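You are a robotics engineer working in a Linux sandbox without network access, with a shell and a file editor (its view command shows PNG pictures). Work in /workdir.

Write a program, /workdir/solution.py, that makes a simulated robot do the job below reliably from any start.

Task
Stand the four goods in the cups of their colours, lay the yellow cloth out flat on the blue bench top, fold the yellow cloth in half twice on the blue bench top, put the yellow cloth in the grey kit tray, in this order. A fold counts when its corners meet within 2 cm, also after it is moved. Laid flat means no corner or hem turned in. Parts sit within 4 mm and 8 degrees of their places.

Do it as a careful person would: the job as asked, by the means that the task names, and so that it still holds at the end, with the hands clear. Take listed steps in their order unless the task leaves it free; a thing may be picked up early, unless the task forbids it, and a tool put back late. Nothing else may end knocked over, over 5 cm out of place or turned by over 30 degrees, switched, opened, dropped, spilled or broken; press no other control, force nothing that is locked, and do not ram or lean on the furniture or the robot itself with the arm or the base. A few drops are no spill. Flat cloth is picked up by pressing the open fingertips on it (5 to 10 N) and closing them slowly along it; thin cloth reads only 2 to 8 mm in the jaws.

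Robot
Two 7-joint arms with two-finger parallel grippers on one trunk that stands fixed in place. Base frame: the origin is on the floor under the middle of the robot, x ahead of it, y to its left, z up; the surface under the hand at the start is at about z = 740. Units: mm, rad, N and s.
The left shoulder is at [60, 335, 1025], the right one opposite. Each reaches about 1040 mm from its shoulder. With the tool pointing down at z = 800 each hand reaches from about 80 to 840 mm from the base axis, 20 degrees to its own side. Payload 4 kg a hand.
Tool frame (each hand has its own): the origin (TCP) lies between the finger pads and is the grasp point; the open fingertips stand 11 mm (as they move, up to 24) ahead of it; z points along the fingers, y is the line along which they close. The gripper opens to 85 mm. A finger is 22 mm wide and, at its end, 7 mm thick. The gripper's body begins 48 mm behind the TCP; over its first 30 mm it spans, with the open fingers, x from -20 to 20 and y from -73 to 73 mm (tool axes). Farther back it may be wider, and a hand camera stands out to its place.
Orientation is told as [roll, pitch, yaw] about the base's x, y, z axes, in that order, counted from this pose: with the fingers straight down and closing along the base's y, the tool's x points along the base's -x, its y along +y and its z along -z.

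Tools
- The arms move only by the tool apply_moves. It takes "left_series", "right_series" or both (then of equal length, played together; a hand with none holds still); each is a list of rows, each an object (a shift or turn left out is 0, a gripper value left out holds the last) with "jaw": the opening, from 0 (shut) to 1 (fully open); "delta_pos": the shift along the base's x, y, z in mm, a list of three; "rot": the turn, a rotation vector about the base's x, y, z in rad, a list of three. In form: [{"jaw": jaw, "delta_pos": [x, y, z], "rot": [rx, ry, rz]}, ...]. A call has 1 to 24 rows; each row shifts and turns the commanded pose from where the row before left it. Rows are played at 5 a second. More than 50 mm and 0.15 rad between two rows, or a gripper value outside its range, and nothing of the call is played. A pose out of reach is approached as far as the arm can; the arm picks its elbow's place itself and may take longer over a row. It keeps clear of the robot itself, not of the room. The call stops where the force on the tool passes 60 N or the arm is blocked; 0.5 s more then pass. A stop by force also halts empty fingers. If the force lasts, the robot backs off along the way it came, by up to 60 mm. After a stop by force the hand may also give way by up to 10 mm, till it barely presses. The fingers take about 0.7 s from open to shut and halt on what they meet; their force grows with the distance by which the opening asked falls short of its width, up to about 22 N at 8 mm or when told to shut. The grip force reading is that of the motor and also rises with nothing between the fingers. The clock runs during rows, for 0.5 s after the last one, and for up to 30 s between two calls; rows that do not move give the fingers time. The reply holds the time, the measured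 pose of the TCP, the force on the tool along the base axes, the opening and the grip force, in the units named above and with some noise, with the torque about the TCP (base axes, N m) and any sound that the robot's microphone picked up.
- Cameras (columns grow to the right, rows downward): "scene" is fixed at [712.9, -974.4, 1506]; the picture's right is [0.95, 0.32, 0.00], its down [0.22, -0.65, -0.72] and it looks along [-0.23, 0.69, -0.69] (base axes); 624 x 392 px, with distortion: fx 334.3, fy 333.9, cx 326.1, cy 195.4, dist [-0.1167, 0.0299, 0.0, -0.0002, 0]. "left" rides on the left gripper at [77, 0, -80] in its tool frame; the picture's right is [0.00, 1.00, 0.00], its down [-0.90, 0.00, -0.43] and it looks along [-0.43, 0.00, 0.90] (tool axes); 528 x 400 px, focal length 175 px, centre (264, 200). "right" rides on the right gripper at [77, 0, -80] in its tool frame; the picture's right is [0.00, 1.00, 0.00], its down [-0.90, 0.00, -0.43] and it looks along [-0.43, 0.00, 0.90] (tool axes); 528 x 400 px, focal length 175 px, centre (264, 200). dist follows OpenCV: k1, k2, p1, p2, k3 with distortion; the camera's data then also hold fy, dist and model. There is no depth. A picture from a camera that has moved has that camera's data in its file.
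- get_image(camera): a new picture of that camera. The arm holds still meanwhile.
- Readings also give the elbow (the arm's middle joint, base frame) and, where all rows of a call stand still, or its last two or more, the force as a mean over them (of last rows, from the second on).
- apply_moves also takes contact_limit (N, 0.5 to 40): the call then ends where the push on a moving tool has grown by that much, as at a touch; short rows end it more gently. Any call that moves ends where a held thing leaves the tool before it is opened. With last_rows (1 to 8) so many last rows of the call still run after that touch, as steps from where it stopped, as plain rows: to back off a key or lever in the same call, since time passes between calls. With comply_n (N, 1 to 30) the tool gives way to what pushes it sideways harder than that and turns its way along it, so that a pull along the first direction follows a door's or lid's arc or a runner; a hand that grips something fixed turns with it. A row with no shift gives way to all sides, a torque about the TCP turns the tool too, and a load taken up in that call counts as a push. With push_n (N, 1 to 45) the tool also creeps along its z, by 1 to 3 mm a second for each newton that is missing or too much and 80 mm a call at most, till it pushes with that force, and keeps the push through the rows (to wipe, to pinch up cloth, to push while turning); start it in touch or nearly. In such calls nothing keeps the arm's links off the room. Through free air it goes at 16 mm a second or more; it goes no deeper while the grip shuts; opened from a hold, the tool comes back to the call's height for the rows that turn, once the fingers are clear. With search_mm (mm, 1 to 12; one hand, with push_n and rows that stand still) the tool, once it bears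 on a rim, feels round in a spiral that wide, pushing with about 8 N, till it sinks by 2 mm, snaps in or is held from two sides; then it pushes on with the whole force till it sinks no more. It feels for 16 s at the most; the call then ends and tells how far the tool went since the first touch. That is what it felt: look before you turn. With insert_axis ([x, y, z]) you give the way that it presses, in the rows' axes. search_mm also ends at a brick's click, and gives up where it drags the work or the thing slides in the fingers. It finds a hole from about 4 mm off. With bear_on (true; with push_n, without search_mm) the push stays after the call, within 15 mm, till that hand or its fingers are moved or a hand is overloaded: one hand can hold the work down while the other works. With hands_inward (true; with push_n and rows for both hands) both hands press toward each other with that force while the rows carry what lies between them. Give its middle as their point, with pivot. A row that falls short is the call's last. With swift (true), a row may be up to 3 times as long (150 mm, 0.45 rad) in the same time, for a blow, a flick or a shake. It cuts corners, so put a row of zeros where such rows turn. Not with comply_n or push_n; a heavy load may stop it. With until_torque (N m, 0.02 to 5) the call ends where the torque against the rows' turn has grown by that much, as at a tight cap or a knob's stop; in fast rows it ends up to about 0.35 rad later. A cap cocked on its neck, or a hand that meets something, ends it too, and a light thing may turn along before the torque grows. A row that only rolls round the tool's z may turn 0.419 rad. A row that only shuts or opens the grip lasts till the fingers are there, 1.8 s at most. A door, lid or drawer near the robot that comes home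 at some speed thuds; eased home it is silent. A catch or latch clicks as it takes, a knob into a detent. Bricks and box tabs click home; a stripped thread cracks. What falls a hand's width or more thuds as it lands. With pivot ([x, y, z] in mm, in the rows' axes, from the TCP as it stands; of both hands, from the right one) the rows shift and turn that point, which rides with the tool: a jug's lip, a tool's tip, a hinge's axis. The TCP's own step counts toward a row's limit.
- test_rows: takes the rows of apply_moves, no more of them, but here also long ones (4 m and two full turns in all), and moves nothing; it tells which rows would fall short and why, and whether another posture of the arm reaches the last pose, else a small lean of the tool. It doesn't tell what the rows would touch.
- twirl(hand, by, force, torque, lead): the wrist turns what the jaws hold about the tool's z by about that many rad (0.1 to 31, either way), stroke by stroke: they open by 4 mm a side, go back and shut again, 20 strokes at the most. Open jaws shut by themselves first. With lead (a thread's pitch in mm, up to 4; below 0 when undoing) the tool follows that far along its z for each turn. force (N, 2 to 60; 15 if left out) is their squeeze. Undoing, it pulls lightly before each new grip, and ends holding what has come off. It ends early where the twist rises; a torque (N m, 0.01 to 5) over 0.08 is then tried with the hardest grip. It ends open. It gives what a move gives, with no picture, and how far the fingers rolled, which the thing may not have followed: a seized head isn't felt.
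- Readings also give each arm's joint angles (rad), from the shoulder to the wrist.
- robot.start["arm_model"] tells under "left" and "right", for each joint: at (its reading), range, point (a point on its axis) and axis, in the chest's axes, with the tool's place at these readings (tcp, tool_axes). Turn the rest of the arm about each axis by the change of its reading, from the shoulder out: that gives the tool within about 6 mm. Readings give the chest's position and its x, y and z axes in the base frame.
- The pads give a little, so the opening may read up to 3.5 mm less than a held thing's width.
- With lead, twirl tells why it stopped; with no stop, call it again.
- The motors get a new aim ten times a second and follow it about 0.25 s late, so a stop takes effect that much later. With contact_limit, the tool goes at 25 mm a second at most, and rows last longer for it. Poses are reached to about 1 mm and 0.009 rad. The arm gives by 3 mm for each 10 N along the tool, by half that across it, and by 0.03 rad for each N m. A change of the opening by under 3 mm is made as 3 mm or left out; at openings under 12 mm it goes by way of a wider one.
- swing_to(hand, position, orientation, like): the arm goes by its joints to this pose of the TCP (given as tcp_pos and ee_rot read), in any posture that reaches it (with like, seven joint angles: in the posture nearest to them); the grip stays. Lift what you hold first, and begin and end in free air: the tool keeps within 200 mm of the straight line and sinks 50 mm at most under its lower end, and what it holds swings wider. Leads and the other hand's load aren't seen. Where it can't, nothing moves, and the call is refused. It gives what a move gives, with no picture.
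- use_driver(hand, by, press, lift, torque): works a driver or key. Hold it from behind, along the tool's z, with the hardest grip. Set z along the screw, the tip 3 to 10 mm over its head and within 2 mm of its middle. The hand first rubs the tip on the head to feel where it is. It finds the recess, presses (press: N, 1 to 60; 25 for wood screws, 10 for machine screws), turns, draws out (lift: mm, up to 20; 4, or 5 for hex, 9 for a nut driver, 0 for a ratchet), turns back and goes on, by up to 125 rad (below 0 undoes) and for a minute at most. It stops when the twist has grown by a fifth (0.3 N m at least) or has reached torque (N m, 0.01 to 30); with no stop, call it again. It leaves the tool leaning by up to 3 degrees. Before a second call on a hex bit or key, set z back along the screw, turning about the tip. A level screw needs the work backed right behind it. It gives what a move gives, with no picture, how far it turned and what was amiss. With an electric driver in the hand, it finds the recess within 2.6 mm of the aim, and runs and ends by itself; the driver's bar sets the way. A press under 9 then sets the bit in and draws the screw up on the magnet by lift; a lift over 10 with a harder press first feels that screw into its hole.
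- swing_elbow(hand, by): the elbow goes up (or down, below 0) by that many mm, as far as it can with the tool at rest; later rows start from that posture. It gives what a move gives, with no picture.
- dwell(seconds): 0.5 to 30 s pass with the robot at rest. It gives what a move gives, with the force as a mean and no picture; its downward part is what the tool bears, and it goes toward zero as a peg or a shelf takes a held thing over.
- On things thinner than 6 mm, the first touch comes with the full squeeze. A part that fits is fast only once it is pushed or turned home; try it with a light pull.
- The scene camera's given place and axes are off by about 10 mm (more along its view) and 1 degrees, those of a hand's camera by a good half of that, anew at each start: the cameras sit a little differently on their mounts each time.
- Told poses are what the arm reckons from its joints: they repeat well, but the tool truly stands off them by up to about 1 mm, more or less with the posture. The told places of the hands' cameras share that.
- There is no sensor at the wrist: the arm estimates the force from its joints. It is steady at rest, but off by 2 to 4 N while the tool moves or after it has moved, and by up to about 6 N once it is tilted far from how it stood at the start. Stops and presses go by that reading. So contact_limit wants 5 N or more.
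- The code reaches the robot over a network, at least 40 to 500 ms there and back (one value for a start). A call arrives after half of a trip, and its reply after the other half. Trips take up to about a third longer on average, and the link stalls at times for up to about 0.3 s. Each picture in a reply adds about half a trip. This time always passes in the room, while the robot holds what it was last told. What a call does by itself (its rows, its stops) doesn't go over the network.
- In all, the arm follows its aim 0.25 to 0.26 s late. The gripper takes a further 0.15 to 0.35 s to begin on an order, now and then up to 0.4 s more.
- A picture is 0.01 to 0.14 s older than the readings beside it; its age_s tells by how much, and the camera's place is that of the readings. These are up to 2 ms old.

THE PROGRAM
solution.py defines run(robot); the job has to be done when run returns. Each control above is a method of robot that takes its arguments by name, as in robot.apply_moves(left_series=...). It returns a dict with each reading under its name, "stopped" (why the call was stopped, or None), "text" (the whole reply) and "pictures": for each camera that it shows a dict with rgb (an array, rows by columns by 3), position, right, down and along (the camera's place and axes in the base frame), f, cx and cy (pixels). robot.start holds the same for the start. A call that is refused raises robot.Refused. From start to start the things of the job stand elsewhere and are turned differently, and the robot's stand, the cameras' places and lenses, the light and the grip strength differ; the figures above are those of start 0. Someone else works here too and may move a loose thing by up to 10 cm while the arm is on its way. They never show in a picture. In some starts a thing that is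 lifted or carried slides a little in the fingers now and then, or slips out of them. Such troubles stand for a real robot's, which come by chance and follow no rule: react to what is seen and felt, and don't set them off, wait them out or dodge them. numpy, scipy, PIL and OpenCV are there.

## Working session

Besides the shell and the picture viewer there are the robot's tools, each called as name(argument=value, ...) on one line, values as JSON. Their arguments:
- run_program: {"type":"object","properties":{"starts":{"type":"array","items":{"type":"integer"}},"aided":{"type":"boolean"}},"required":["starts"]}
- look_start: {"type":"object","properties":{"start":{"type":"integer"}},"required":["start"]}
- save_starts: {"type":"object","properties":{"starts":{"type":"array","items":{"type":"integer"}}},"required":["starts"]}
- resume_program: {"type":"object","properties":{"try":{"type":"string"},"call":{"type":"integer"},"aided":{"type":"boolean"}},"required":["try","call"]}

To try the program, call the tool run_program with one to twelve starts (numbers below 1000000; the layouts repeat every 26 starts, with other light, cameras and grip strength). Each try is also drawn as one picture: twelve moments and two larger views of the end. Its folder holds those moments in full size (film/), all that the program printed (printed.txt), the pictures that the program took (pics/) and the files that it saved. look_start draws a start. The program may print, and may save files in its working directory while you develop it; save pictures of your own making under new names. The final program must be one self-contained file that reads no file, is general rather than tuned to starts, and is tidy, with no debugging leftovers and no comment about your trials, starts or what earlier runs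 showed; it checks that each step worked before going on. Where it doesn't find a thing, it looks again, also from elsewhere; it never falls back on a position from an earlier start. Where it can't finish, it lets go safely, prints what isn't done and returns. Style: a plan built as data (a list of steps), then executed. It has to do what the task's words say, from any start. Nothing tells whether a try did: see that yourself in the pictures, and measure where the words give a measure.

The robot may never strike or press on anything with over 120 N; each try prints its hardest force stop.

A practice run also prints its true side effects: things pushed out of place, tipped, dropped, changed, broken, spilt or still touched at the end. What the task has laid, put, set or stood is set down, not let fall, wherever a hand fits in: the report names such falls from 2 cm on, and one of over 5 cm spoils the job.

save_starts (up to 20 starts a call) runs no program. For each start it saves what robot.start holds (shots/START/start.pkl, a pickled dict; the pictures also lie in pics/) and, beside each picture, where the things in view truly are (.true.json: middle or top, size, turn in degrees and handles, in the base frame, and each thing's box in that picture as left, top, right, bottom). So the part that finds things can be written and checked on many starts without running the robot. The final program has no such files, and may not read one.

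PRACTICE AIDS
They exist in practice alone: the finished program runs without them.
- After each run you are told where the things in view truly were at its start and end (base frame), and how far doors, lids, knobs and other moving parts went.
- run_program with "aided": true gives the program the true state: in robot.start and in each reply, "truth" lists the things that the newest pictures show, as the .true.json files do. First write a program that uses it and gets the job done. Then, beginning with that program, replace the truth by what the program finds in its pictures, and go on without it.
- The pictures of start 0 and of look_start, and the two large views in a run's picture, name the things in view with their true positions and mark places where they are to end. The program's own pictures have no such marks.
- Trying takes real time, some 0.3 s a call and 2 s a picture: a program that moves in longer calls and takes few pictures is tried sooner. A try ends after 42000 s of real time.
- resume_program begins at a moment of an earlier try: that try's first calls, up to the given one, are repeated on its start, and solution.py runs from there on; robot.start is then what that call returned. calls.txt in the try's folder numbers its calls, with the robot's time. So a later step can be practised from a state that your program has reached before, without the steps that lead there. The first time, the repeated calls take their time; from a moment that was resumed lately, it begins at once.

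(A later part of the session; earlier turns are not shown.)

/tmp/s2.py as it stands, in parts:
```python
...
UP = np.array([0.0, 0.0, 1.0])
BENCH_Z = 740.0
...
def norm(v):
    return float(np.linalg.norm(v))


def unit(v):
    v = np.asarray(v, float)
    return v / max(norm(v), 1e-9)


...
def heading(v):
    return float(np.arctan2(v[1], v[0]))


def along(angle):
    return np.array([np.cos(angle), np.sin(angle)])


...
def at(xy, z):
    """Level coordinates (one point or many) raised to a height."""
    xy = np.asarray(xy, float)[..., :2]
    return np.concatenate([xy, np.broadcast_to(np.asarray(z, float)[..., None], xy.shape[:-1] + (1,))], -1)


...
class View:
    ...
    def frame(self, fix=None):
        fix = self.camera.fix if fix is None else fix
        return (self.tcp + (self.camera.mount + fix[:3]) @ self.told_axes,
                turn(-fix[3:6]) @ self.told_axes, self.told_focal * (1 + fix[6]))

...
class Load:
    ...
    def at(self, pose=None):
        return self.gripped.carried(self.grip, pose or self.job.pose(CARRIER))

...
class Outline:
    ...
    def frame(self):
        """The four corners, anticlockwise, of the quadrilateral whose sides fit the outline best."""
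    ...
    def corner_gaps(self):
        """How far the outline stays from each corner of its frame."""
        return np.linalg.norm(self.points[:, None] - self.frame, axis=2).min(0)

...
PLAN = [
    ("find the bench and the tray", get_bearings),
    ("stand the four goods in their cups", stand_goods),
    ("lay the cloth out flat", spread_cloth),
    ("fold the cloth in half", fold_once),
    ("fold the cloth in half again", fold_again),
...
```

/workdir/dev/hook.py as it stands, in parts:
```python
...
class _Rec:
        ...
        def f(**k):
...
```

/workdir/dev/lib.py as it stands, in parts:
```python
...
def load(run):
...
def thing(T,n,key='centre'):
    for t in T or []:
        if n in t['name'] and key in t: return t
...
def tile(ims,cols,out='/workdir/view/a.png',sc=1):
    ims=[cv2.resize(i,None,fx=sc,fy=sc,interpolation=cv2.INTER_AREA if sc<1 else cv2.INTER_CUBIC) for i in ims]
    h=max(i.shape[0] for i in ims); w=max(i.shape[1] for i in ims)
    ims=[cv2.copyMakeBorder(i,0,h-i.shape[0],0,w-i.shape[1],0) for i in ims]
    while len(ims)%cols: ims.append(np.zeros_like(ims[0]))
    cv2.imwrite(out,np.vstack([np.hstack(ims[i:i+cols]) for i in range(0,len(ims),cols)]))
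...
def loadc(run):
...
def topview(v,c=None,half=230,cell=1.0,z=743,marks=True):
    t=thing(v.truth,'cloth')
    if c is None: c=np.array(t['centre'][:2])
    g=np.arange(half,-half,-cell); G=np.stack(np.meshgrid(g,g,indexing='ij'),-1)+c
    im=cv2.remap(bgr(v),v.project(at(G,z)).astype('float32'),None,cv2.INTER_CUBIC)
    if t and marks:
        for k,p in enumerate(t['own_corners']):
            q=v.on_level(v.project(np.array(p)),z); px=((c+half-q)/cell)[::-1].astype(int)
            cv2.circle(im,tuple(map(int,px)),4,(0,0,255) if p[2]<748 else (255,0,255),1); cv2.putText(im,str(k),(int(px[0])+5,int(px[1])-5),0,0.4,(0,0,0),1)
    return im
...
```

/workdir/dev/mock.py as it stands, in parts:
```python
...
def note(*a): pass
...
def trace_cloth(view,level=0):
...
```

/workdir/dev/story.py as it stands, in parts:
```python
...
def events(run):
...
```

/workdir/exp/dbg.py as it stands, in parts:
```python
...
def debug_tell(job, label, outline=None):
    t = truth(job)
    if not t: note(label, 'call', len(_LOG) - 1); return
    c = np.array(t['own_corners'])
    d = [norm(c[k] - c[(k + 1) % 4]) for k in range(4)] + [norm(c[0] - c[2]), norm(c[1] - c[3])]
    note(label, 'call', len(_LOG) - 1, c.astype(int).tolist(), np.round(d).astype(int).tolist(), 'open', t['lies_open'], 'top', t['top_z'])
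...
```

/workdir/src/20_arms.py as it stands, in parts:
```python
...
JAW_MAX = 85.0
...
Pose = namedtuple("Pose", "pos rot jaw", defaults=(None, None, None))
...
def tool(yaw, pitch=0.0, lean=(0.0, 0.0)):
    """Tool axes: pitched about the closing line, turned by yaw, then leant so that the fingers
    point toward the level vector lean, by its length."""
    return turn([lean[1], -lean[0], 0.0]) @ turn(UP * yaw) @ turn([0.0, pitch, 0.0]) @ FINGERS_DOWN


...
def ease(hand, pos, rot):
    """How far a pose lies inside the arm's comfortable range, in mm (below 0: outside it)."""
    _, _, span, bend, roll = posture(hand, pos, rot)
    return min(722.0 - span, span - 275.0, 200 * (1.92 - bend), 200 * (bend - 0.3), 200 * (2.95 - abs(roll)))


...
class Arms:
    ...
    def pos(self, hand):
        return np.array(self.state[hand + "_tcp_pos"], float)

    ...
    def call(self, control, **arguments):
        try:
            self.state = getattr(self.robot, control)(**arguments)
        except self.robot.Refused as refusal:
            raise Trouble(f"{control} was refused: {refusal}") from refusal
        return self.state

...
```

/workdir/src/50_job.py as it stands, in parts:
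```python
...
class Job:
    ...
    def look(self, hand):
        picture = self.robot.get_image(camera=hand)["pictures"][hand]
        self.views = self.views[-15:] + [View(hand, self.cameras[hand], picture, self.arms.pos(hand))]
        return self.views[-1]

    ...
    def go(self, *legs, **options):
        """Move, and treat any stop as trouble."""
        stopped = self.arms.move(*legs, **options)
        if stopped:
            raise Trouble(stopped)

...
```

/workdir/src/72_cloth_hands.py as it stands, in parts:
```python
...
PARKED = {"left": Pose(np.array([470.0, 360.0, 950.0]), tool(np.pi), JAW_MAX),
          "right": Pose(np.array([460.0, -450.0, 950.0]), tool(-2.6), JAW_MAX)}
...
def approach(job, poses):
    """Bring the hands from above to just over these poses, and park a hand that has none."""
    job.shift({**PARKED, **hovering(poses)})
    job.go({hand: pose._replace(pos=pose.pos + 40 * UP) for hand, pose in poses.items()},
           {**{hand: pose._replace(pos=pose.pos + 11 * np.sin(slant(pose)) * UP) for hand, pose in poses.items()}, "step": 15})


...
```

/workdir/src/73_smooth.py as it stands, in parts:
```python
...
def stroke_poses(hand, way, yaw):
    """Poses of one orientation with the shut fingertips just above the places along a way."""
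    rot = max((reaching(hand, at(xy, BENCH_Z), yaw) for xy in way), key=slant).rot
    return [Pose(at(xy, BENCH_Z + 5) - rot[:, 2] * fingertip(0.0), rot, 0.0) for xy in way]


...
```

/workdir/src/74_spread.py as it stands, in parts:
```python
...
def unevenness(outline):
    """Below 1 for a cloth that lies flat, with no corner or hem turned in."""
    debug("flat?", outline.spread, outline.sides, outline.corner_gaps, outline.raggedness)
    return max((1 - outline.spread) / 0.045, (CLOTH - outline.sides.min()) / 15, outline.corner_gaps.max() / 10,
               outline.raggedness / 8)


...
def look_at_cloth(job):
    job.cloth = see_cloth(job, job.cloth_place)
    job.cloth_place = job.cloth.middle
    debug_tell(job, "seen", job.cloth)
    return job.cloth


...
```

```bash
cd /workdir && python dev/story.py 021; cat > dev/cstat.py <<'E'
import sys; sys.path.insert(0,'/workdir/dev'); from story import *
from collections import defaultdict
R=defaultdict(list)
for d in sorted(glob.glob('/workdir/runs/021_start*')):
    E=events(os.path.basename(d))
    for i,e in enumerate(E):
        if e['kind']!='edge' or not e['o'] or e['o'].spread<0.8: continue
        # state after the tows that follow
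        j=i
        while j+1<len(E) and E[j+1]['kind']=='tow': j+=1
        def gaps(x):
            o=x['o']; f=o.frame; k=np.argsort(-(f@e['d']))
            return np.round(o.corner_gaps[k]).astype(int).tolist()
        prev=E[i-1]['o']
        R[(e['var'].get('kind'),e['var'].get('flap'))].append(f"{os.path.basename(d)[9:]}#{e['v'].i} prev{prev.spread:.2f}/{prev.corner_gaps.max():.0f} jaws{e['jaws']} {gaps(e)}->{gaps(E[j])} ({j-i}w)")
for k in sorted(R): print(k); [print('   ',x) for x in R[k]]
E
python dev/cstat.py
```

```text
start36 t119  S22 T28 length!stopped in row 20 (l31 T36 length!stopped in row 22 (l53 T50 length!stopped in row 21 (l53 T45 L39 Ea5:91(2.0) w99(0.6)* Ep5:95(1.7) w99(0.7)* Ei5:91(4.3) w100(0.8)* edgeMISS98(0.7)* Ep12:90 w93(1.8) w93(2.6) w94(2.2) T48 L60 Ep5:67
start43 t128  S18 T47 L48 edgeMISS50 edgeMISS50 edgeMISS50 edgeMISS50 Ea5:92(3.0) w99(0.6)* edgeMISS99(0.6)* Ep12:92(2.3) w97(1.0)* w99(0.6)* Ei5:90(3.6) w99(0.9)* w99(2.7) w98(2.4) edgeMISS97(1.5) w98(1.8) w100(0.6)* Ep5:98(1.1) w98(1.1) w100(0.8)* Ea5:96(2.9) w100(0.8)* edgeMISS99(0.7)* Ep20:94(1.5) w99(1.0)* w99(0.9)* Ea5:95(2.0) w99(1.0)* w99(0.8)*
start44 t162  start!try: stopped in row 21 T40 length!stopped in row 14 (l40 tip!stopped in row 12 (l40 T42 L54 T42 length!left hand out of rea50 T47 length!stopped in row 13 (l45 T55 L36 Ea5:59 Ei5:75 w87 w89 edgeMISS88 edge!the cloth slipped ou32 T34 L73
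start45 t139  S22 T36 L58 Ep5:74 w76 w77 w78 L58 edgeMISS57 edge!stopped in row 5 (le63 T49 lengthMISS49 L52 edgeMISS51 Ea5:97(2.3) w97(2.0) w98(2.2) Ei5:87 w91(3.5) tow!stopped in row 5 (le97(1.9) w97(1.8) w98(2.0) Ep5:93(3.3)
start46 t133  S21 T47 lengthMISS47 L49 edgeMISS47 Ea5:57 L48 Ea5:75 w83 w84 w87 Ep12:85 w90 w94(2.8) w93(2.7) Ea5:88 w91(2.0) w92(2.3) w98(1.9) w99(0.7)* Ep12:97(0.8)* Ea5:92(3.6) w99(0.6)* Ep5:98(1.9) w99(1.6) w99(0.9)* Ep20:94(1.5)
start47 t123  S21 T47 L64 Ep5:83 w86 w92(2.8) w91(3.0) Ei5:87 w98(0.8)* edgeMISS97(1.0)* w98(0.9)* w99(0.9)* w100(0.5)* Ep5:94(1.6) w99(0.6)* Ea5:94(3.3) w99(0.7)* edgeMISS98(0.6)* Ep20:88 w99(0.6)* Ep12:95(2.0) w98(1.8) w99(1.2) w99(0.6)* Ep20:95(1.4) w99(0.7)* Ea5:95(3.2) w99(1.0)* w99(0.6)* edgeMISS98(0.6)*
start48 t237  start!ry: it does not go i!try: stopped in row !try: stopped in row 27 T37 L42 Ea5:64 Ep5:69 Ep20:95(1.5) w98(1.4) w98(1.5) w98(1.2) Ei5:92(2.9) w98(1.9) w99(1.6) Ep12:94(1.7) w98(1.9) w97(1.8) w98(1.7) Ep12:92(2.3) w98(2.0) w99(1.7) Ea5:92(3.0) w98(2.2) w97(1.8)
start49 t139  start!ry: stopped in row 1!ry: stopped in row 1!ry: right hand out o!right hand out of re21 T40 L57 edgeMISS56 edgeMISS57 Ep5:90(2.2) w96(2.3) w99(2.3) Ep5:93(1.6) w83 w93(2.0) Ep12:88 w92(2.2) w99(1.5) edgeMISS98(1.0)* w99(0.8)* Ea5:90(2.2) w91(2.0) w95(1.9) w94(2.7) Ea5:90 w93(1.5) w98(1.4) w96(1.3) Ei5:86 w94(1.9) w98(1.6) w97(1.3) edgeMISS97(1.4) w99(1.1)
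start50 t118  S21 T33 L32 T31 L30 Ea5:47 T35 L33 T37 L35 T41 lengthMISS43 L46 Ea5:59 L41 T34 L38 Ea5:41 L47 edge!the cloth slipped ou65
start51 t148  S27 T40 length!stopped in row 21 (l59 Ep5:88 w92(2.8) w100(0.5)* Ep5:97(0.7)* Ep5:99(1.2) w100(0.7)* Ep12:97(1.4) w100(1.2) w100(1.2) w100(1.2) Ep20:95(1.6) w99(1.3) w100(1.1) w100(1.2) w100(1.2) Ep5:95(1.5) w99(1.2) w100(1.2) w100(1.2) w100(1.2) Ep5:98(1.4)
('air', 5.0)
    36#161 prev0.39/40 jaws[4.9, 6.8] [12, 12, 9, 8]->[3, 5, 6, 5] (1w)
    43#119 prev0.50/25 jaws[2.6, 5.8] [23, 3, 7, 20]->[5, 5, 6, 3] (1w)
    43#242 prev1.00/8 jaws[1.9, 3.2] [14, 29, 5, 9]->[7, 8, 6, 4] (1w)
    43#288 prev0.99/9 jaws[2.9, 6.4] [14, 20, 9, 8]->[8, 5, 7, 5] (2w)
    45#184 prev0.51/184 jaws[1.9, 1.9] [6, 1, 4, 23]->[0, 4, 2, 22] (2w)
    46#190 prev0.93/5 jaws[3.0, 2.2] [5, 9, 3, 11]->[3, 1, 7, 4] (4w)
    46#239 prev0.97/8 jaws[3.3, 3.3] [1, 10, 12, 13]->[3, 3, 4, 6] (1w)
    47#192 prev0.99/6 jaws[3.2, 2.8] [28, 5, 9, 11]->[7, 4, 4, 5] (1w)
    47#281 prev0.99/7 jaws[3.6, 2.8] [32, 7, 5, 9]->[4, 6, 3, 4] (2w)
    48#288 prev0.99/17 jaws[4.3, 4.1] [1, 15, 7, 16]->[18, 2, 6, 5] (2w)
    49#201 prev0.99/8 jaws[2.7, 2.4] [6, 14, 19, 10]->[3, 1, 5, 7] (3w)
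    49#230 prev0.94/7 jaws[2.7, 2.7] [5, 4, 9, 10]->[4, 4, 7, 8] (3w)
('inward', 5.0)
    36#195 prev0.99/7 jaws[2.9, 2.3] [3, 12, 19, 9]->[7, 5, 4, 8] (1w)
    43#166 prev0.99/6 jaws[2.9, 2.9] [7, 8, 31, 9]->[5, 4, 22, 5] (3w)
    45#209 prev0.98/22 jaws[2.7, 2.4] [15, 12, 11, 10]->[18, 11, 8, 9] (1w)
    47#132 prev0.91/10 jaws[3.2, 3.2] [6, 9, 15, 11]->[5, 5, 5, 4] (1w)
    48#207 prev0.98/12 jaws[2.9, 2.4] [3, 23, 20, 4]->[16, 4, 1, 13] (2w)
    49#260 prev0.96/8 jaws[2.7, 2.7] [9, 8, 11, 15]->[4, 3, 3, 8] (3w)
('press', 5.0)
    36#179 prev0.99/6 jaws[2.9, 2.3] [4, 8, 7, 9]->[5, 7, 6, 2] (1w)
    43#220 prev1.00/6 jaws[2.9, 8.3] [11, 5, 6, 6]->[4, 8, 5, 5] (2w)
    45#251 prev0.98/20 jaws[2.4, 1.9] [1, 3, 4, 19]->[1, 3, 4, 19] (0w)
    46#257 prev0.99/6 jaws[4.4, 2.2] [1, 19, 9, 6]->[1, 9, 6, 4] (2w)
    47#100 prev0.64/152 jaws[3.6, 2.8] [4, 7, 17, 6]->[6, 6, 10, 5] (3w)
    47#177 prev1.00/4 jaws[2.4, 3.2] [9, 3, 6, 8]->[3, 4, 2, 6] (1w)
    49#116 prev0.57/16 jaws[2.7, 2.4] [10, 10, 15, 10]->[7, 4, 14, 5] (2w)
    49#141 prev0.99/14 jaws[2.7, 2.7] [2, 7, 7, 9]->[5, 20, 3, 2] (2w)
    51#98 prev0.59/189 jaws[2.7, 2.7] [7, 11, 23, 9]->[4, 4, 5, 5] (2w)
    51#123 prev1.00/5 jaws[2.7, 2.7] [6, 5, 7, 5]->[6, 5, 7, 5] (0w)
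    51#134 prev0.97/7 jaws[3.2, 3.2] [5, 4, 8, 12]->[6, 4, 6, 7] (1w)
    51#223 prev1.00/12 jaws[3.2, 4.3] [5, 3, 15, 9]->[4, 2, 12, 6] (4w)
    51#262 prev1.00/12 jaws[2.7, 3.5] [6, 1, 14, 9]->[6, 1, 14, 9] (0w)
('press', 12.0)
    36#219 prev0.98/7 jaws[2.0, 2.3] [4, 9, 5, 9]->[3, 2, 1, 5] (3w)
    43#143 prev0.99/6 jaws[2.6, 3.2] [8, 6, 9, 11]->[5, 5, 6, 5] (2w)
    46#159 prev0.87/7 jaws[5.2, 3.0] [7, 1, 2, 5]->[5, 3, 1, 4] (3w)
    46#231 prev0.99/7 jaws[3.0, 3.0] [8, 4, 5, 3]->[8, 4, 5, 3] (0w)
    47#234 prev0.99/6 jaws[4.4, 3.2] [4, 20, 9, 5]->[3, 6, 5, 1] (3w)
    48#232 prev0.99/16 jaws[4.3, 3.6] [3, 10, 13, 7]->[17, 2, 2, 6] (3w)
    48#266 prev0.98/17 jaws[2.4, 2.9] [8, 12, 8, 19]->[4, 6, 1, 17] (2w)
    49#166 prev0.93/20 jaws[2.7, 2.7] [4, 1, 11, 4]->[3, 2, 7, 3] (2w)
    51#152 prev1.00/7 jaws[2.7, 4.1] [6, 5, 9, 14]->[2, 2, 12, 6] (3w)
('press', 20.0)
    43#266 prev0.99/7 jaws[2.9, 2.6] [8, 11, 10, 9]->[4, 9, 4, 4] (2w)
    46#282 prev0.99/9 jaws[4.8, 3.0] [5, 2, 4, 14]->[5, 2, 4, 14] (0w)
    47#216 prev0.98/6 jaws[2.8, 2.8] [6, 2, 13, 10]->[5, 3, 3, 6] (1w)
    47#266 prev0.99/6 jaws[10.0, 2.0] [13, 3, 6, 4]->[5, 4, 2, 7] (1w)
    48#177 prev0.69/17 jaws[2.9, 2.4] [4, 15, 11, 12]->[2, 12, 6, 3] (3w)
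    51#184 prev1.00/12 jaws[2.7, 2.7] [3, 4, 6, 16]->[4, 2, 12, 4] (4w)
```

```bash
cd /workdir && cat > dev/worst.py <<'E'
# usage: worst.py cols RUN:call ... : close top view of the worst corner
import sys; sys.path.insert(0,'/workdir/dev'); from lib import *
ims=[]; cache={}
for a in sys.argv[2:]:
    run,i=a.split(':'); i=int(i)
    if run not in cache: cache[run]=loadc(run)
    L,cams,V,b,t=cache[run]
    v=[v for v in V if v.i<=i][-1]; T=thing(v.truth,'cloth','own_corners'); o,_=trace_cloth(v); k=o.corner_gaps.argmax(); c=o.frame[k]+25*unit(o.middle-o.frame[k])
    im=topview(v,c=c,half=65,cell=0.5); g=cv2.cvtColor(im,cv2.COLOR_BGR2GRAY).astype(float); m=np.median(g[g>np.percentile(g,55)])
    im=np.clip(im*(np.clip(1+2.2*(g-m)/m,0.3,1.5)/np.maximum(g/m,0.2)*(g>0.72*m)+(g<=0.72*m))[...,None],0,255).astype('uint8')
    s=''
    if T:
        C=np.array(T['own_corners']); j=np.linalg.norm(C[:,:2]-o.frame[k],axis=1).argmin(); s=f"d{norm(C[j,:2]-o.frame[k]):.0f} z{C[j,2]:.0f} {T['lies_open']}"
    cv2.putText(im,f'{run[9:]}#{v.i} g{o.corner_gaps[k]:.0f} {s}',(4,16),0,0.5,(255,255,255),1); ims.append(im)
tile(ims,int(sys.argv[1]))
E
grep -h "## seen" runs/021_start51/dbg.txt | cut -c1-200 | sed -n '6,30p'; python dev/worst.py 5 021_start45:200 021_start45:250 021_start48:200 021_start48:230 021_start48:262 021_start48:285 021_start48:310 021_start51:182 021_start51:220 021_start51:258 021_start49:138 021_start43:190 021_start36:178 021_start47:175 021_start46:229
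```

```text
## seen call 112 [[433, 241, 741], [320, -49, 741], [616, -161, 741], [726, 134, 741]] [311, 316, 315, 312, 442, 445] open 1.00 top 747.00
## seen call 123 [[288, 152, 741], [358, -130, 741], [661, -45, 741], [566, 253, 741]] [291, 315, 313, 296, 422, 436] open 0.98 top 755.00
## seen call 134 [[421, -132, 743], [713, -42, 741], [624, 252, 741], [329, 168, 741]] [306, 307, 307, 314, 434, 438] open 0.99 top 751.00
## seen call 141 [[359, -150, 742], [654, -66, 741], [570, 234, 741], [268, 149, 741]] [307, 312, 314, 313, 438, 442] open 1.00 top 750.00
## seen call 152 [[656, -56, 741], [557, 223, 741], [270, 147, 741], [372, -148, 742]] [296, 297, 312, 299, 436, 415] open 0.97 top 754.00
## seen call 159 [[719, -40, 741], [613, 243, 741], [323, 156, 741], [422, -135, 745]] [302, 303, 307, 312, 442, 424] open 1.00 top 748.00
## seen call 166 [[695, 46, 741], [584, 326, 741], [292, 239, 741], [400, -57, 745]] [301, 305, 315, 312, 447, 425] open 1.00 top 748.00
## seen call 173 [[637, 28, 741], [525, 307, 741], [234, 218, 741], [340, -76, 741]] [301, 304, 313, 315, 446, 425] open 1.00 top 747.00
## seen call 184 [[627, 242, 741], [347, 156, 741], [426, -136, 741], [719, -31, 741]] [293, 302, 311, 288, 428, 416] open 0.95 top 758.00
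## seen call 191 [[586, 227, 741], [298, 141, 741], [366, -156, 741], [669, -66, 741]] [301, 305, 316, 305, 442, 425] open 0.99 top 750.00
## seen call 198 [[561, 311, 741], [276, 226, 741], [334, -73, 741], [639, 6, 741]] [297, 305, 315, 315, 446, 424] open 1.00 top 747.00
## seen call 205 [[579, 250, 741], [291, 165, 741], [352, -134, 741], [655, -56, 741]] [300, 305, 313, 315, 446, 426] open 1.00 top 747.00
## seen call 212 [[641, 264, 741], [352, 181, 741], [410, -117, 741], [716, -40, 741]] [301, 304, 316, 313, 446, 426] open 1.00 top 746.00
## seen call 223 [[333, 163, 741], [437, -118, 741], [715, -33, 741], [626, 250, 741]] [300, 291, 297, 306, 429, 414] open 0.95 top 752.00
## seen call 230 [[277, 145, 741], [376, -138, 741], [666, -59, 741], [577, 234, 741]] [300, 301, 306, 313, 439, 423] open 1.00 top 748.00
## seen call 237 [[253, 230, 741], [352, -55, 741], [642, 23, 741], [552, 320, 741]] [302, 300, 310, 312, 441, 425] open 1.00 top 747.00
## seen call 244 [[280, 146, 741], [379, -139, 741], [671, -62, 741], [579, 236, 741]] [302, 302, 312, 312, 443, 425] open 1.00 top 746.00
## seen call 251 [[312, 151, 741], [417, -131, 741], [707, -50, 741], [613, 246, 741]] [301, 301, 311, 316, 443, 425] open 1.00 top 746.00
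## seen call 262 [[366, -142, 741], [641, -45, 741], [570, 246, 741], [274, 154, 741]] [292, 300, 310, 310, 438, 417] open 0.98 top 749.00
```

View /workdir/view/a.png

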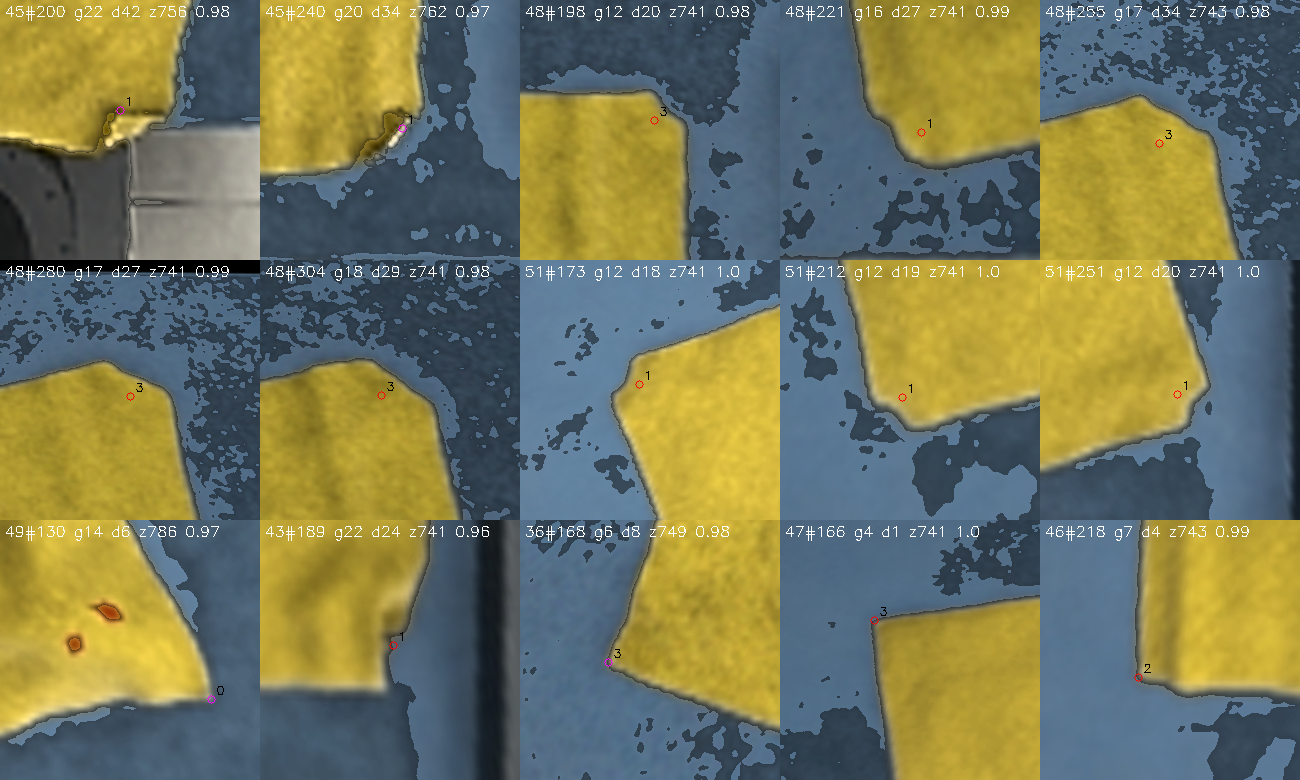

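```bash
cd /workdir && grep -H "## \(folded\|stowed\)" runs/019_start*/dbg.txt | cut -c6-220; for s in 45 48 51; do grep -E "^(173|198|200) " runs/021_start$s/dbg.txt | cut -c1-60; grep -E "^(172|197|199) " runs/021_start$s/dbg.txt | cut -c1-160; done; cat exp/state.py | cut -c1-300; cat dev/mkstate.py; cat exp/m5.py
```

```text
019_start27/dbg.txt:## folded call 189 [[470, -7, 742], [474, -4, 742], [772, 84, 744], [752, 86, 755]] [5, 311, 23, 297, 315, 292] open 0.49 top 755.00
019_start27/dbg.txt:## folded call 200 [[665, -73, 741], [666, -70, 742], [690, -74, 742], [668, -63, 757]] [3, 24, 29, 19, 25, 17] open 0.27 top 764.00
019_start27/dbg.txt:## stowed call 215 [[646, -217, 745], [644, -221, 746], [646, -197, 747], [636, -222, 761]] [5, 24, 30, 20, 20, 17] open 0.26 top 765.00
019_start32/dbg.txt:## folded call 191 [[626, 88, 743], [336, -16, 741], [323, -22, 741], [585, 85, 756]] [308, 14, 283, 43, 322, 269] open 0.50 top 756.00
019_start32/dbg.txt:## folded call 202 [[601, -51, 745], [587, -55, 747], [585, -61, 741], [559, -42, 761]] [15, 9, 38, 46, 19, 34] open 0.26 top 761.00
019_start32/dbg.txt:## stowed call 216 [[504, -201, 758], [509, -209, 756], [513, -206, 745], [489, -247, 763]] [10, 12, 51, 49, 17, 44] open 0.25 top 764.00
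019_start35/dbg.txt:## folded call 219 [[628, 78, 745], [345, 18, 742], [335, -6, 742], [611, 101, 743]] [289, 26, 296, 29, 305, 279] open 0.50 top 757.00
019_start35/dbg.txt:## folded call 230 [[581, -106, 748], [564, -69, 743], [554, -104, 746], [568, -80, 749]] [41, 37, 28, 29, 27, 13] open 0.27 top 763.00
019_start35/dbg.txt:## stowed call 245 [[520, -277, 760], [484, -280, 747], [514, -280, 750], [492, -287, 759]] [38, 30, 25, 30, 12, 16] open 0.26 top 771.00
173 t488.7 mv7 {'push_n': 7.0} l[454, 168, 764] w1.6 F[-1, 2
198 get_image {'camera': 'left'}
200 get_image {'camera': 'left'}
172 t486.4 mv6  l[453, 168, 765] w48.1 F[0, 1, 1] e318 r[653, -7, 769] w32.1 F[1, 0, 1] e-119 
197 t558.7 mv21  l[618, 56, 1078] w84.8 F[-1, 1, 1] e224 r[380, -420, 1020] w85.3 F[0, 0, 0] e-338 
199 t560.9 mv4  l[549, 62, 1121] w84.8 F[0, 0, 1] e247 r[380, -420, 1020] w85.3 F[0, 0, -1] e-339 
173 t374.7 mv3 {'push_n': 5.0} l[747, 158, 767] w2.9 F[-1, 0
198 get_image {'camera': 'left'}
200 t433.1 mv6  l[416, 210, 766] w40.1 F[-1, 1, 2] e259 r[41
172 t373.4 mv4  l[747, 158, 769] w2.9 F[-2, 1, 1] e225 r[741, 22, 770] w2.4 F[0, 0, 2] e-164 
197 t427.5 mv13  l[613, 82, 1080] w85.2 F[-1, 0, 1] e214 r[380, -419, 1020] w84.7 F[0, -1, -1] e-373 
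199 t431.2 mv10  l[416, 239, 912] w40.1 F[-2, -1, 1] e306 r[414, -74, 912] w40.3 F[0, 0, -1] e-216 
173 get_image {'camera': 'left'}
198 get_image {'camera': 'left'}
200 t537.5 mv6  l[620, 19, 769] w0.0 F[0, 2, 1] e104 r[346, 
172 t460.7 mv16  l[399, 119, 1080] w85.3 F[-2, 3, -1] e265 r[380, -419, 1020] w85.3 F[-1, 0, 0] e-364 
197 t529.4 mv16  l[415, 126, 1080] w85.3 F[0, 2, -1] e259 r[380, -419, 1020] w85.3 F[0, 0, 0] e-342 
199 t535.3 mv19  l[620, 49, 914] w0.0 F[-1, 3, 1] e144 r[347, -83, 915] w0.0 F[0, 0, 0] e-288 
_STATES = [{'run': '010_start15', 'cams': {'left': {'mount': [-0.20700999999999434, -35.12568999999998, -104.2062400000001], 'fix': [5.432819638270531, 7.0460925395131255, 4.931384740423146, -0.0076094741855055005, 0.0022526868246387287, 0.0008431922758596438, -0.00016205192831046344], 'gain': [1.0,

def _resume(self, robot):
    self.robot, self.arms, self.views = robot, Arms(robot), []
    if 'left_tcp_pos' not in robot.start: self.arms.call('dwell', seconds=0.5)
    def gap(s):
        return sum(norm(Camera(pics[h], self.arms.pos(h)).mount - s['cams'][h]['mount']) for h in pics)
    pics = {h: robot.get_image(camera=h)['pictures'][h] for h in HANDS} if len(_STATES) > 1 else {}
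    s = min(_STATES, key=gap); note('state of', s['run'], [round(gap(s), 2) for s in _STATES])
    self.cameras = {}
    for h in HANDS:
        self.cameras[h] = Camera.__new__(Camera); vars(self.cameras[h]).update({k: np.array(x, np.float32 if k == 'gain' else float) for k, x in s['cams'][h].items()})
    self.bench, self.tray = Bench(*s['bench']), Tray(*s['tray'])
    self.goods, self.seated, self.lost, self.heap = {}, set(GOODS), set(), np.zeros((0, 3))
    set_tray(self, self.tray)
    for k, x in globals().get('_EXTRA', {}).items(): setattr(self, k, x)
Job.__init__ = _resume
# usage: mkstate.py RUN... -> exp/state.py (job state for resume_program; chosen by matching the wrist camera's lens)
import sys; sys.path.insert(0,'/workdir/dev'); from lib import *
S=[]
for run in sys.argv[1:]:
    L,cams,V,b,t=loadc(run)
    v=[v for v in V if v.hand=='right'][-1] if any(v.hand=='right' for v in V) else None
    tr=[thing(v.truth,'kit tray') for v in V if thing(v.truth,'kit tray')]
    if tr: t=Tray(tr[-1]['centre'][0],tr[-1]['centre'][1],np.radians(tr[-1]['yaw']+90))
    S.append(dict(run=run,cams={h:{k:np.asarray(x).tolist() for k,x in vars(c).items()} for h,c in cams.items()},bench=list(map(float,b)),tray=list(map(float,t))))
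open('/workdir/exp/state.py','w').write(f'_STATES = {S!r}\n'+'''
def _resume(self, robot):
    self.robot, self.arms, self.views = robot, Arms(robot), []
    if 'left_tcp_pos' not in robot.start: self.arms.call('dwell', seconds=0.5)
    def gap(s):
        return sum(norm(Camera(pics[h], self.arms.pos(h)).mount - s['cams'][h]['mount']) for h in pics)
    pics = {h: robot.get_image(camera=h)['pictures'][h] for h in HANDS} if len(_STATES) > 1 else {}
    s = min(_STATES, key=gap); note('state of', s['run'], [round(gap(s), 2) for s in _STATES])
    self.cameras = {}
    for h in HANDS:
        self.cameras[h] = Camera.__new__(Camera); vars(self.cameras[h]).update({k: np.array(x, np.float32 if k == 'gain' else float) for k, x in s['cams'][h].items()})
    self.bench, self.tray = Bench(*s['bench']), Tray(*s['tray'])
    self.goods, self.seated, self.lost, self.heap = {}, set(GOODS), set(), np.zeros((0, 3))
    set_tray(self, self.tray)
    for k, x in globals().get('_EXTRA', {}).items(): setattr(self, k, x)
Job.__init__ = _resume
''')
def experiment(job):
    def watch(xy):
        return Pose(at(xy + [-95, 0], BENCH_Z + 62), tool(0.0, -0.55), JAW_MAX)
    for name, y, b, w, yawoff, push in (('along7', 110, 14, 44, 0, 7), ('along16', 30, 14, 44, 0, 16), ('scoop', 70, 8, 44, 1, 7), ('scoop16', 140, 8, 44, 1, 16), ('inner', 0, 36, 44, 1, 10)):
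        xy = np.array([534.0 + b, y])
        yaw = (np.pi if not yawoff else np.pi / 2)
        job.go({'left': Pose(at(job.arms.pos('left'), 850))}, {'left': Pose(at(xy, 850), tool(yaw), w)})
        wp = watch(xy - [25 * yawoff, 0])
        job.go({'right': Pose(at(wp.pos, 880), wp.rot, JAW_MAX)}, {'right': wp, 'left': Pose(at(xy, BENCH_Z + 6 + fingertip(w)))})
        job.arms.move({'left': Pose(), 'rows': 2}, *[{'left': Pose(jaw=w * k / 4)} for k in (3, 2, 1, 0, 0, 0)], push_n=float(push)); job.look('right')
        down = job.arms.pos('left')
        job.arms.move({'left': Pose(down + 40 * UP), 'step': 15}, {}); job.look('right'); note(name, job.arms.opening('left')); tell(job, name)
        job.arms.move({'left': Pose(down + 2 * UP), 'step': 15}, {'left': Pose(jaw=w / 2)}, {'left': Pose(jaw=w), 'rows': 3}, {'left': Pose(down + 30 * UP), 'step': 15}, {}); job.look('right')
        job.go({'right': Pose(job.arms.pos('right') + [-20, -80, 60])})
PLAN[:] = [('exp', experiment)]
```

```bash
cd /workdir && python dev/seq.py 4 0.72 019_start27:-4: 019_start32:-4: 019_start35:-4:
```

```text
(no output)
```

View /workdir/view/a.png

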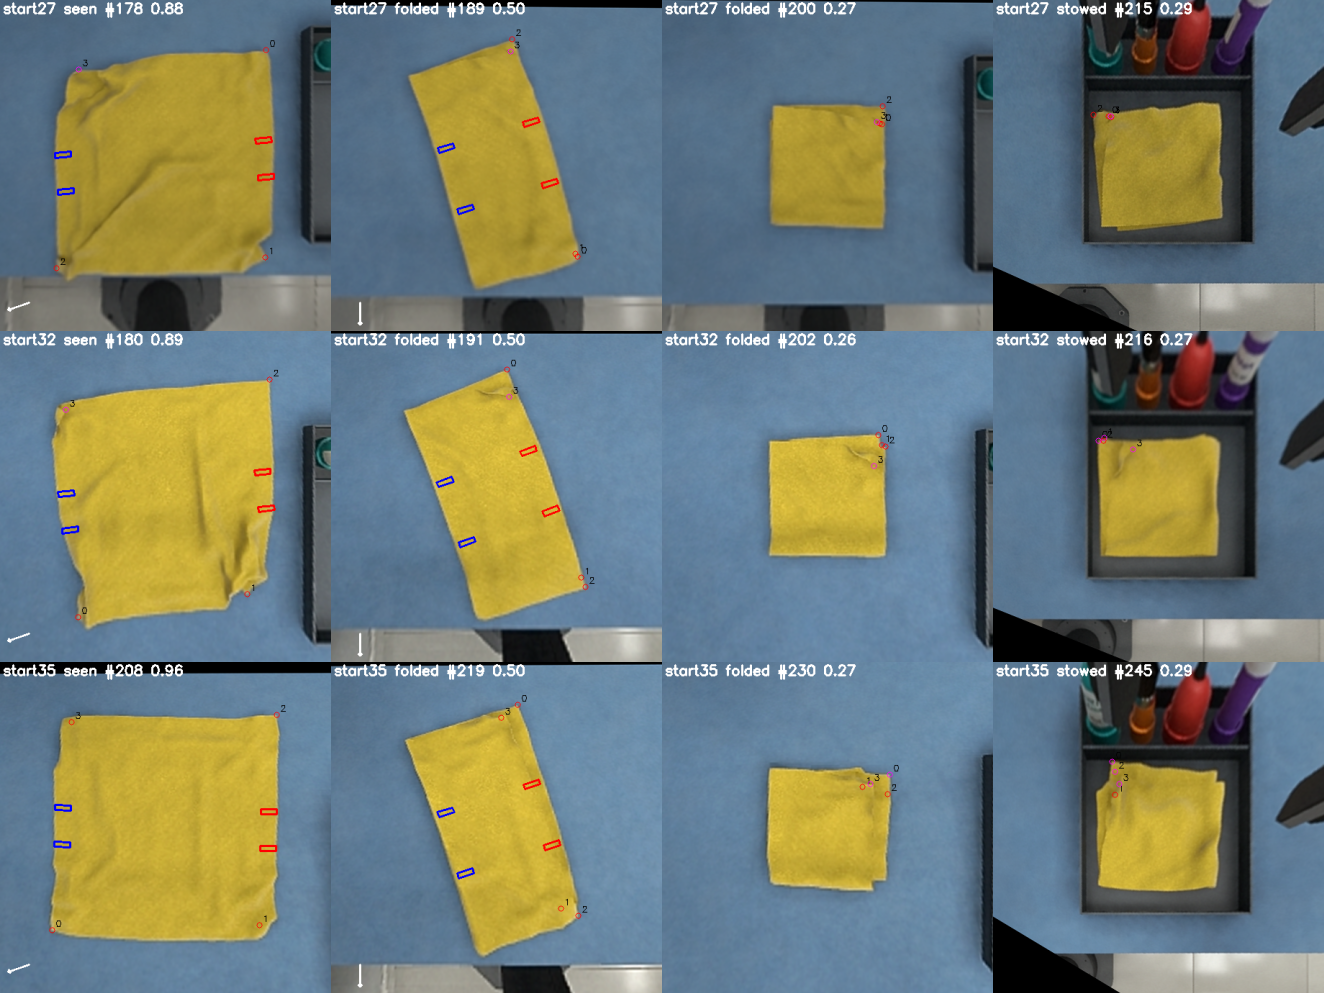

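```bash
cd /workdir
python dev/mkstate.py 021_start51 021_start48 021_start45 && cat > exp/r0.py <<'E'
_LIMIT = 1e9
def worst(job):
    o = look_at_cloth(job); k = int(o.corner_gaps.argmax()); f = o.frame
    u = unit(unit(f[(k + 1) % 4] - f[k]) + unit(f[k - 1] - f[k]))
    note('worst', o.corner_gaps, f[k], u, 'uneven', unevenness(o))
    return f[k], u, o.corner_gaps[k]
def one_stroke(job, hand, way, force, step=8, twist=0.0):
    opts = [stroke_poses(hand, way, heading(way[1] - way[0]) + twist + t) for t in (0, np.pi)]
    path = max(opts, key=lambda ps: min(ease(hand, p.pos, p.rot) for p in ps))
    approach(job, {hand: path[0]})
    job.go({hand: Pose(), 'rows': 3}, push_n=force)
    shift = job.arms.pos(hand) - path[0].pos
    job.go(*({hand: Pose(p.pos + shift), 'step': step} for p in path[1:]), {}, push_n=force)
    job.go({hand: Pose(job.arms.pos(hand) + 40 * UP), 'step': 20}, {hand: Pose(job.arms.pos(hand) + 145 * UP)})
def close_up(job, hand, xy, yaw, label, z=62, back=95):
    p = Pose(at(xy - back * along(yaw), BENCH_Z + z), tool(yaw, -0.55), JAW_MAX)
    job.shift({**PARKED, hand: p._replace(pos=at(p.pos, 900))}); job.go({hand: p}, {}); job.look(hand); debug_tell(job, label)
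    job.go({hand: Pose(at(p.pos, 900))})
E
cat > exp/r1.py <<'E'
def experiment(job):
    job.cloth_place = np.array([430., 110.])
    F, u, g = worst(job)
    close_up(job, 'right', F + 15 * u, 0.9, 'close')
    one_stroke(job, 'left', [F + (g + 3) * u, F + (3 * g + 11) * u], 4.5)
    F2, u2, g2 = worst(job)
    close_up(job, 'right', F + 25 * u, 0.9, 'close')
PLAN[:] = [('exp', experiment)]
E
dev/build.sh exp/dbg.py exp/state.py exp/r0.py exp/r1.py; cat dev/build.sh
```

```text
#!/bin/bash
# usage: build.sh [extra files inserted before the hook]
cd /workdir; (for f in src/*.py "$@" dev/hook.py; do cat $f; echo; echo; done) > solution.py; python3 -m py_compile solution.py
```

resume_program(try="021_start51", call=172, aided=true)

```text
start 51: the program ran to its end; ended at 522 s after 29 calls; force stops 0; side effects: none; picture: runs/022_start51/film.png
truly, at the start (base frame, mm): teal spray bottle middle [426.0, -55.0, 794.0], turned -140.0 degrees; orange keyboard brush middle [329.0, -99.0, 779.0], turned 132.0 degrees; red air blower middle [557.0, -50.0, 796.0], turned -161.0 degrees; purple swab tube middle [594.0, -117.0, 786.0], turned -71.0 degrees; yellow cloth middle [474.0, 126.0, 760.0], its own corners [[427.0, 109.0, 741.0], [503.0, 40.0, 741.0], [518.0, 88.0, 787.0], [533.0, 276.0, 743.0]], 26% lying open; blue bench top top [505.0, -5.0, 740.0], turned -90.0 degrees; grey kit tray top [379.0, -295.0, 744.0], turned -90.0 degrees; grey kit tray middle [415.0, -295.0, 755.0], turned -90.0 degrees
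truly, at the end (base frame, mm): teal spray bottle middle [521.0, -216.0, 798.0], turned -163.0 degrees; orange keyboard brush middle [522.0, -267.0, 783.0], turned 99.0 degrees; red air blower middle [520.0, -318.0, 800.0], turned 176.0 degrees; purple swab tube middle [521.0, -377.0, 790.0], turned -133.0 degrees; yellow cloth middle [437.0, 122.0, 742.0], its own corners [[637.0, 28.0, 741.0], [520.0, 298.0, 741.0], [234.0, 218.0, 741.0], [340.0, -76.0, 741.0]], 100% lying open; blue bench top top [505.0, -5.0, 740.0], turned -90.0 degrees; grey kit tray top [379.0, -295.0, 744.0], turned -90.0 degrees
```

```bash
cd /workdir && ls runs | tail -3 && cut -c1-220 runs/022_start51/dbg.txt | tail -40; cat dev/show.py
```

```text
021_start50
021_start51
022_start51
1 get_image {'camera': 'left'}
2 get_image {'camera': 'right'}
## state of 021_start48 [5.04, 2.43, 2.43]
3 t464.3 mv5  l[395, 110, 1080] w85.3 F[1, 2, -1] e265 r[460, -450, 949] w85.3 F[0, 0, 1] e-420 
4 get_image {'camera': 'left'}
## seen call 4 [[637, 28, 741], [525, 307, 741], [234, 218, 741], [340, -76, 741]] [301, 304, 313, 315, 446, 425] open 1.00 top 747.00
    flat? 0.99 [309.37 313.36 316.1  314.15] [ 2.68  2.    6.27 12.15] 8.11
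## worst [ 2.68  2.    6.27 12.15] [544.05 325.28] [-0.44 -0.9 ] uneven 1.21
5 t468.6 mv11  l[424, 211, 1027] w85.3 F[-3, 2, 1] e278 r[468, -175, 930] w85.3 F[-1, 0, 1] e-389 
6 t470.8 swing_elbow {'hand': 'right', 'by': 200.0} r[467, -175, 930] w85.3 F[0, 0, 0] e-333  right hand out of reach, approached as far as the arm can: row 1
7 t474.8 mv14  l[466, 350, 955] w85.3 F[-1, 2, -1] e289 r[477, 210, 902] w85.3 F[-2, -1, 1] e-166 
8 t476.6 swing_elbow {'hand': 'right', 'by': 200.0} r[477, 209, 902] w85.3 F[-2, -1, 1] e-153  right hand out of reach, approached as far as the arm can: row 1
9 t478.0 mv2  l[470, 361, 950] w85.3 F[-2, 1, -1] e290 r[478, 238, 900] w85.3 F[-2, -1, 1] e-139 
10 t479.9 mv4  r[478, 237, 802] w85.3 F[-1, -1, 2] e-92 
11 get_image {'camera': 'right'}
## close call 11 [[637, 28, 741], [525, 307, 741], [234, 218, 741], [340, -76, 741]] [301, 304, 313, 315, 446, 425] open 1.00 top 747.00
12 t483.0 mv3  r[479, 238, 898] w85.3 F[-3, -1, 1] e-137 
13 t487.6 mv14  l[505, 336, 932] w0.0 F[-1, 3, 2] e255 r[469, -120, 927] w85.3 F[-1, 0, 1] e-303 
14 t489.7 mv5  l[518, 326, 925] w0.0 F[-1, 4, 0] e240 r[465, -257, 938] w85.3 F[-1, -1, 1] e-322 
15 t491.4 swing_elbow {'hand': 'left', 'by': 200.0} l[519, 326, 925] w0.0 F[-1, 3, 1] e255  left hand out of reach, approached as far as the arm can: row 1
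16 t493.6 mv6  l[534, 314, 916] w0.0 F[-1, 2, 0] e237 r[460, -423, 949] w85.3 F[-1, 1, 0] e-340 
17 t495.1 swing_elbow {'hand': 'left', 'by': 200.0} l[535, 315, 916] w0.0 F[-1, 1, 1] e258  left hand out of reach, approached as far as the arm can: row 1
18 t496.5 mv2  l[537, 312, 915] w0.0 F[-1, 3, 0] e254 r[459, -450, 952] w85.3 F[-2, 0, 0] e-341 
19 t498.7 mv6  l[537, 312, 770] w0.0 F[0, 1, 1] e249 
20 t500.4 mv3 {'push_n': 4.5} l[538, 312, 766] w0.0 F[-1, 4, 3] e249 
21 t502.7 mv6 {'push_n': 4.5} l[525, 284, 766] w0.0 F[1, 5, 5] e232 
22 t504.9 mv5  l[523, 284, 908] w0.0 F[0, 2, 0] e242 
23 t508.1 mv10  l[413, 126, 1081] w84.8 F[0, 2, -1] e270 r[460, -451, 949] w85.3 F[0, 0, 0] e-342 
24 get_image {'camera': 'left'}
## seen call 24 [[637, 28, 741], [520, 298, 741], [234, 218, 741], [340, -76, 741]] [294, 297, 313, 315, 446, 415] open 1.00 top 751.00
    flat? 0.98 [309.61 313.68 316.33 313.69] [ 2.8   2.59  6.51 21.62] 15.56
## worst [ 2.8   2.59  6.51 21.62] [543.07 324.94] [-0.44 -0.9 ] uneven 2.16
25 t513.4 mv14  l[442, 248, 1012] w84.8 F[0, 1, 1] e292 r[466, -98, 924] w85.3 F[0, 0, 0] e-300 
26 t517.0 mv13  l[470, 362, 950] w84.8 F[-1, 2, 0] e304 r[472, 229, 900] w85.3 F[1, -1, 0] e-145 
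27 t519.6 mv4  r[474, 228, 802] w85.3 F[-1, -1, 2] e-94 
28 get_image {'camera': 'right'}
## close call 28 [[637, 28, 741], [520, 298, 741], [234, 218, 741], [340, -76, 741]] [294, 297, 313, 315, 446, 415] open 1.00 top 751.00
29 t522.2 mv3  r[474, 229, 900] w85.3 F[-2, 0, 1] e-146 
## Done: exp.
wall 59 cpu 2
# usage: show.py run cols scale i1 i2 ...  (call numbers of get_image)
import sys; sys.path.insert(0,'/workdir/dev'); from lib import *
ims=[]
cols,sc=int(sys.argv[1]),float(sys.argv[2])
for a in sys.argv[3:]:
    if '_' in a: L,cams,V=load(a); run=a; continue
    for v in V:
        if v.i==int(a):
            im=bgr(v); cv2.putText(im,f'{run} #{v.i} {v.hand}',(4,14),0,0.5,(255,255,255),1); ims.append(im)
tile(ims,cols,sc=sc)
```

```bash
cd /workdir && python - <<'E'
import sys; sys.path.insert(0,'/workdir/dev'); from lib import *
L,cams,V=load('022_start51') if False else (None,None,None)
L=pickle.load(open('runs/022_start51/log.pkl','rb'))
ims=[]
for i in (11,28):
    im=L[i][1]['pictures']['right']['rgb'][60:280,154:374,::-1]; ims.append(cv2.resize(im,None,fx=2.6,fy=2.6,interpolation=cv2.INTER_CUBIC))
tile(ims,2)
E
```

```text
(no output)
```

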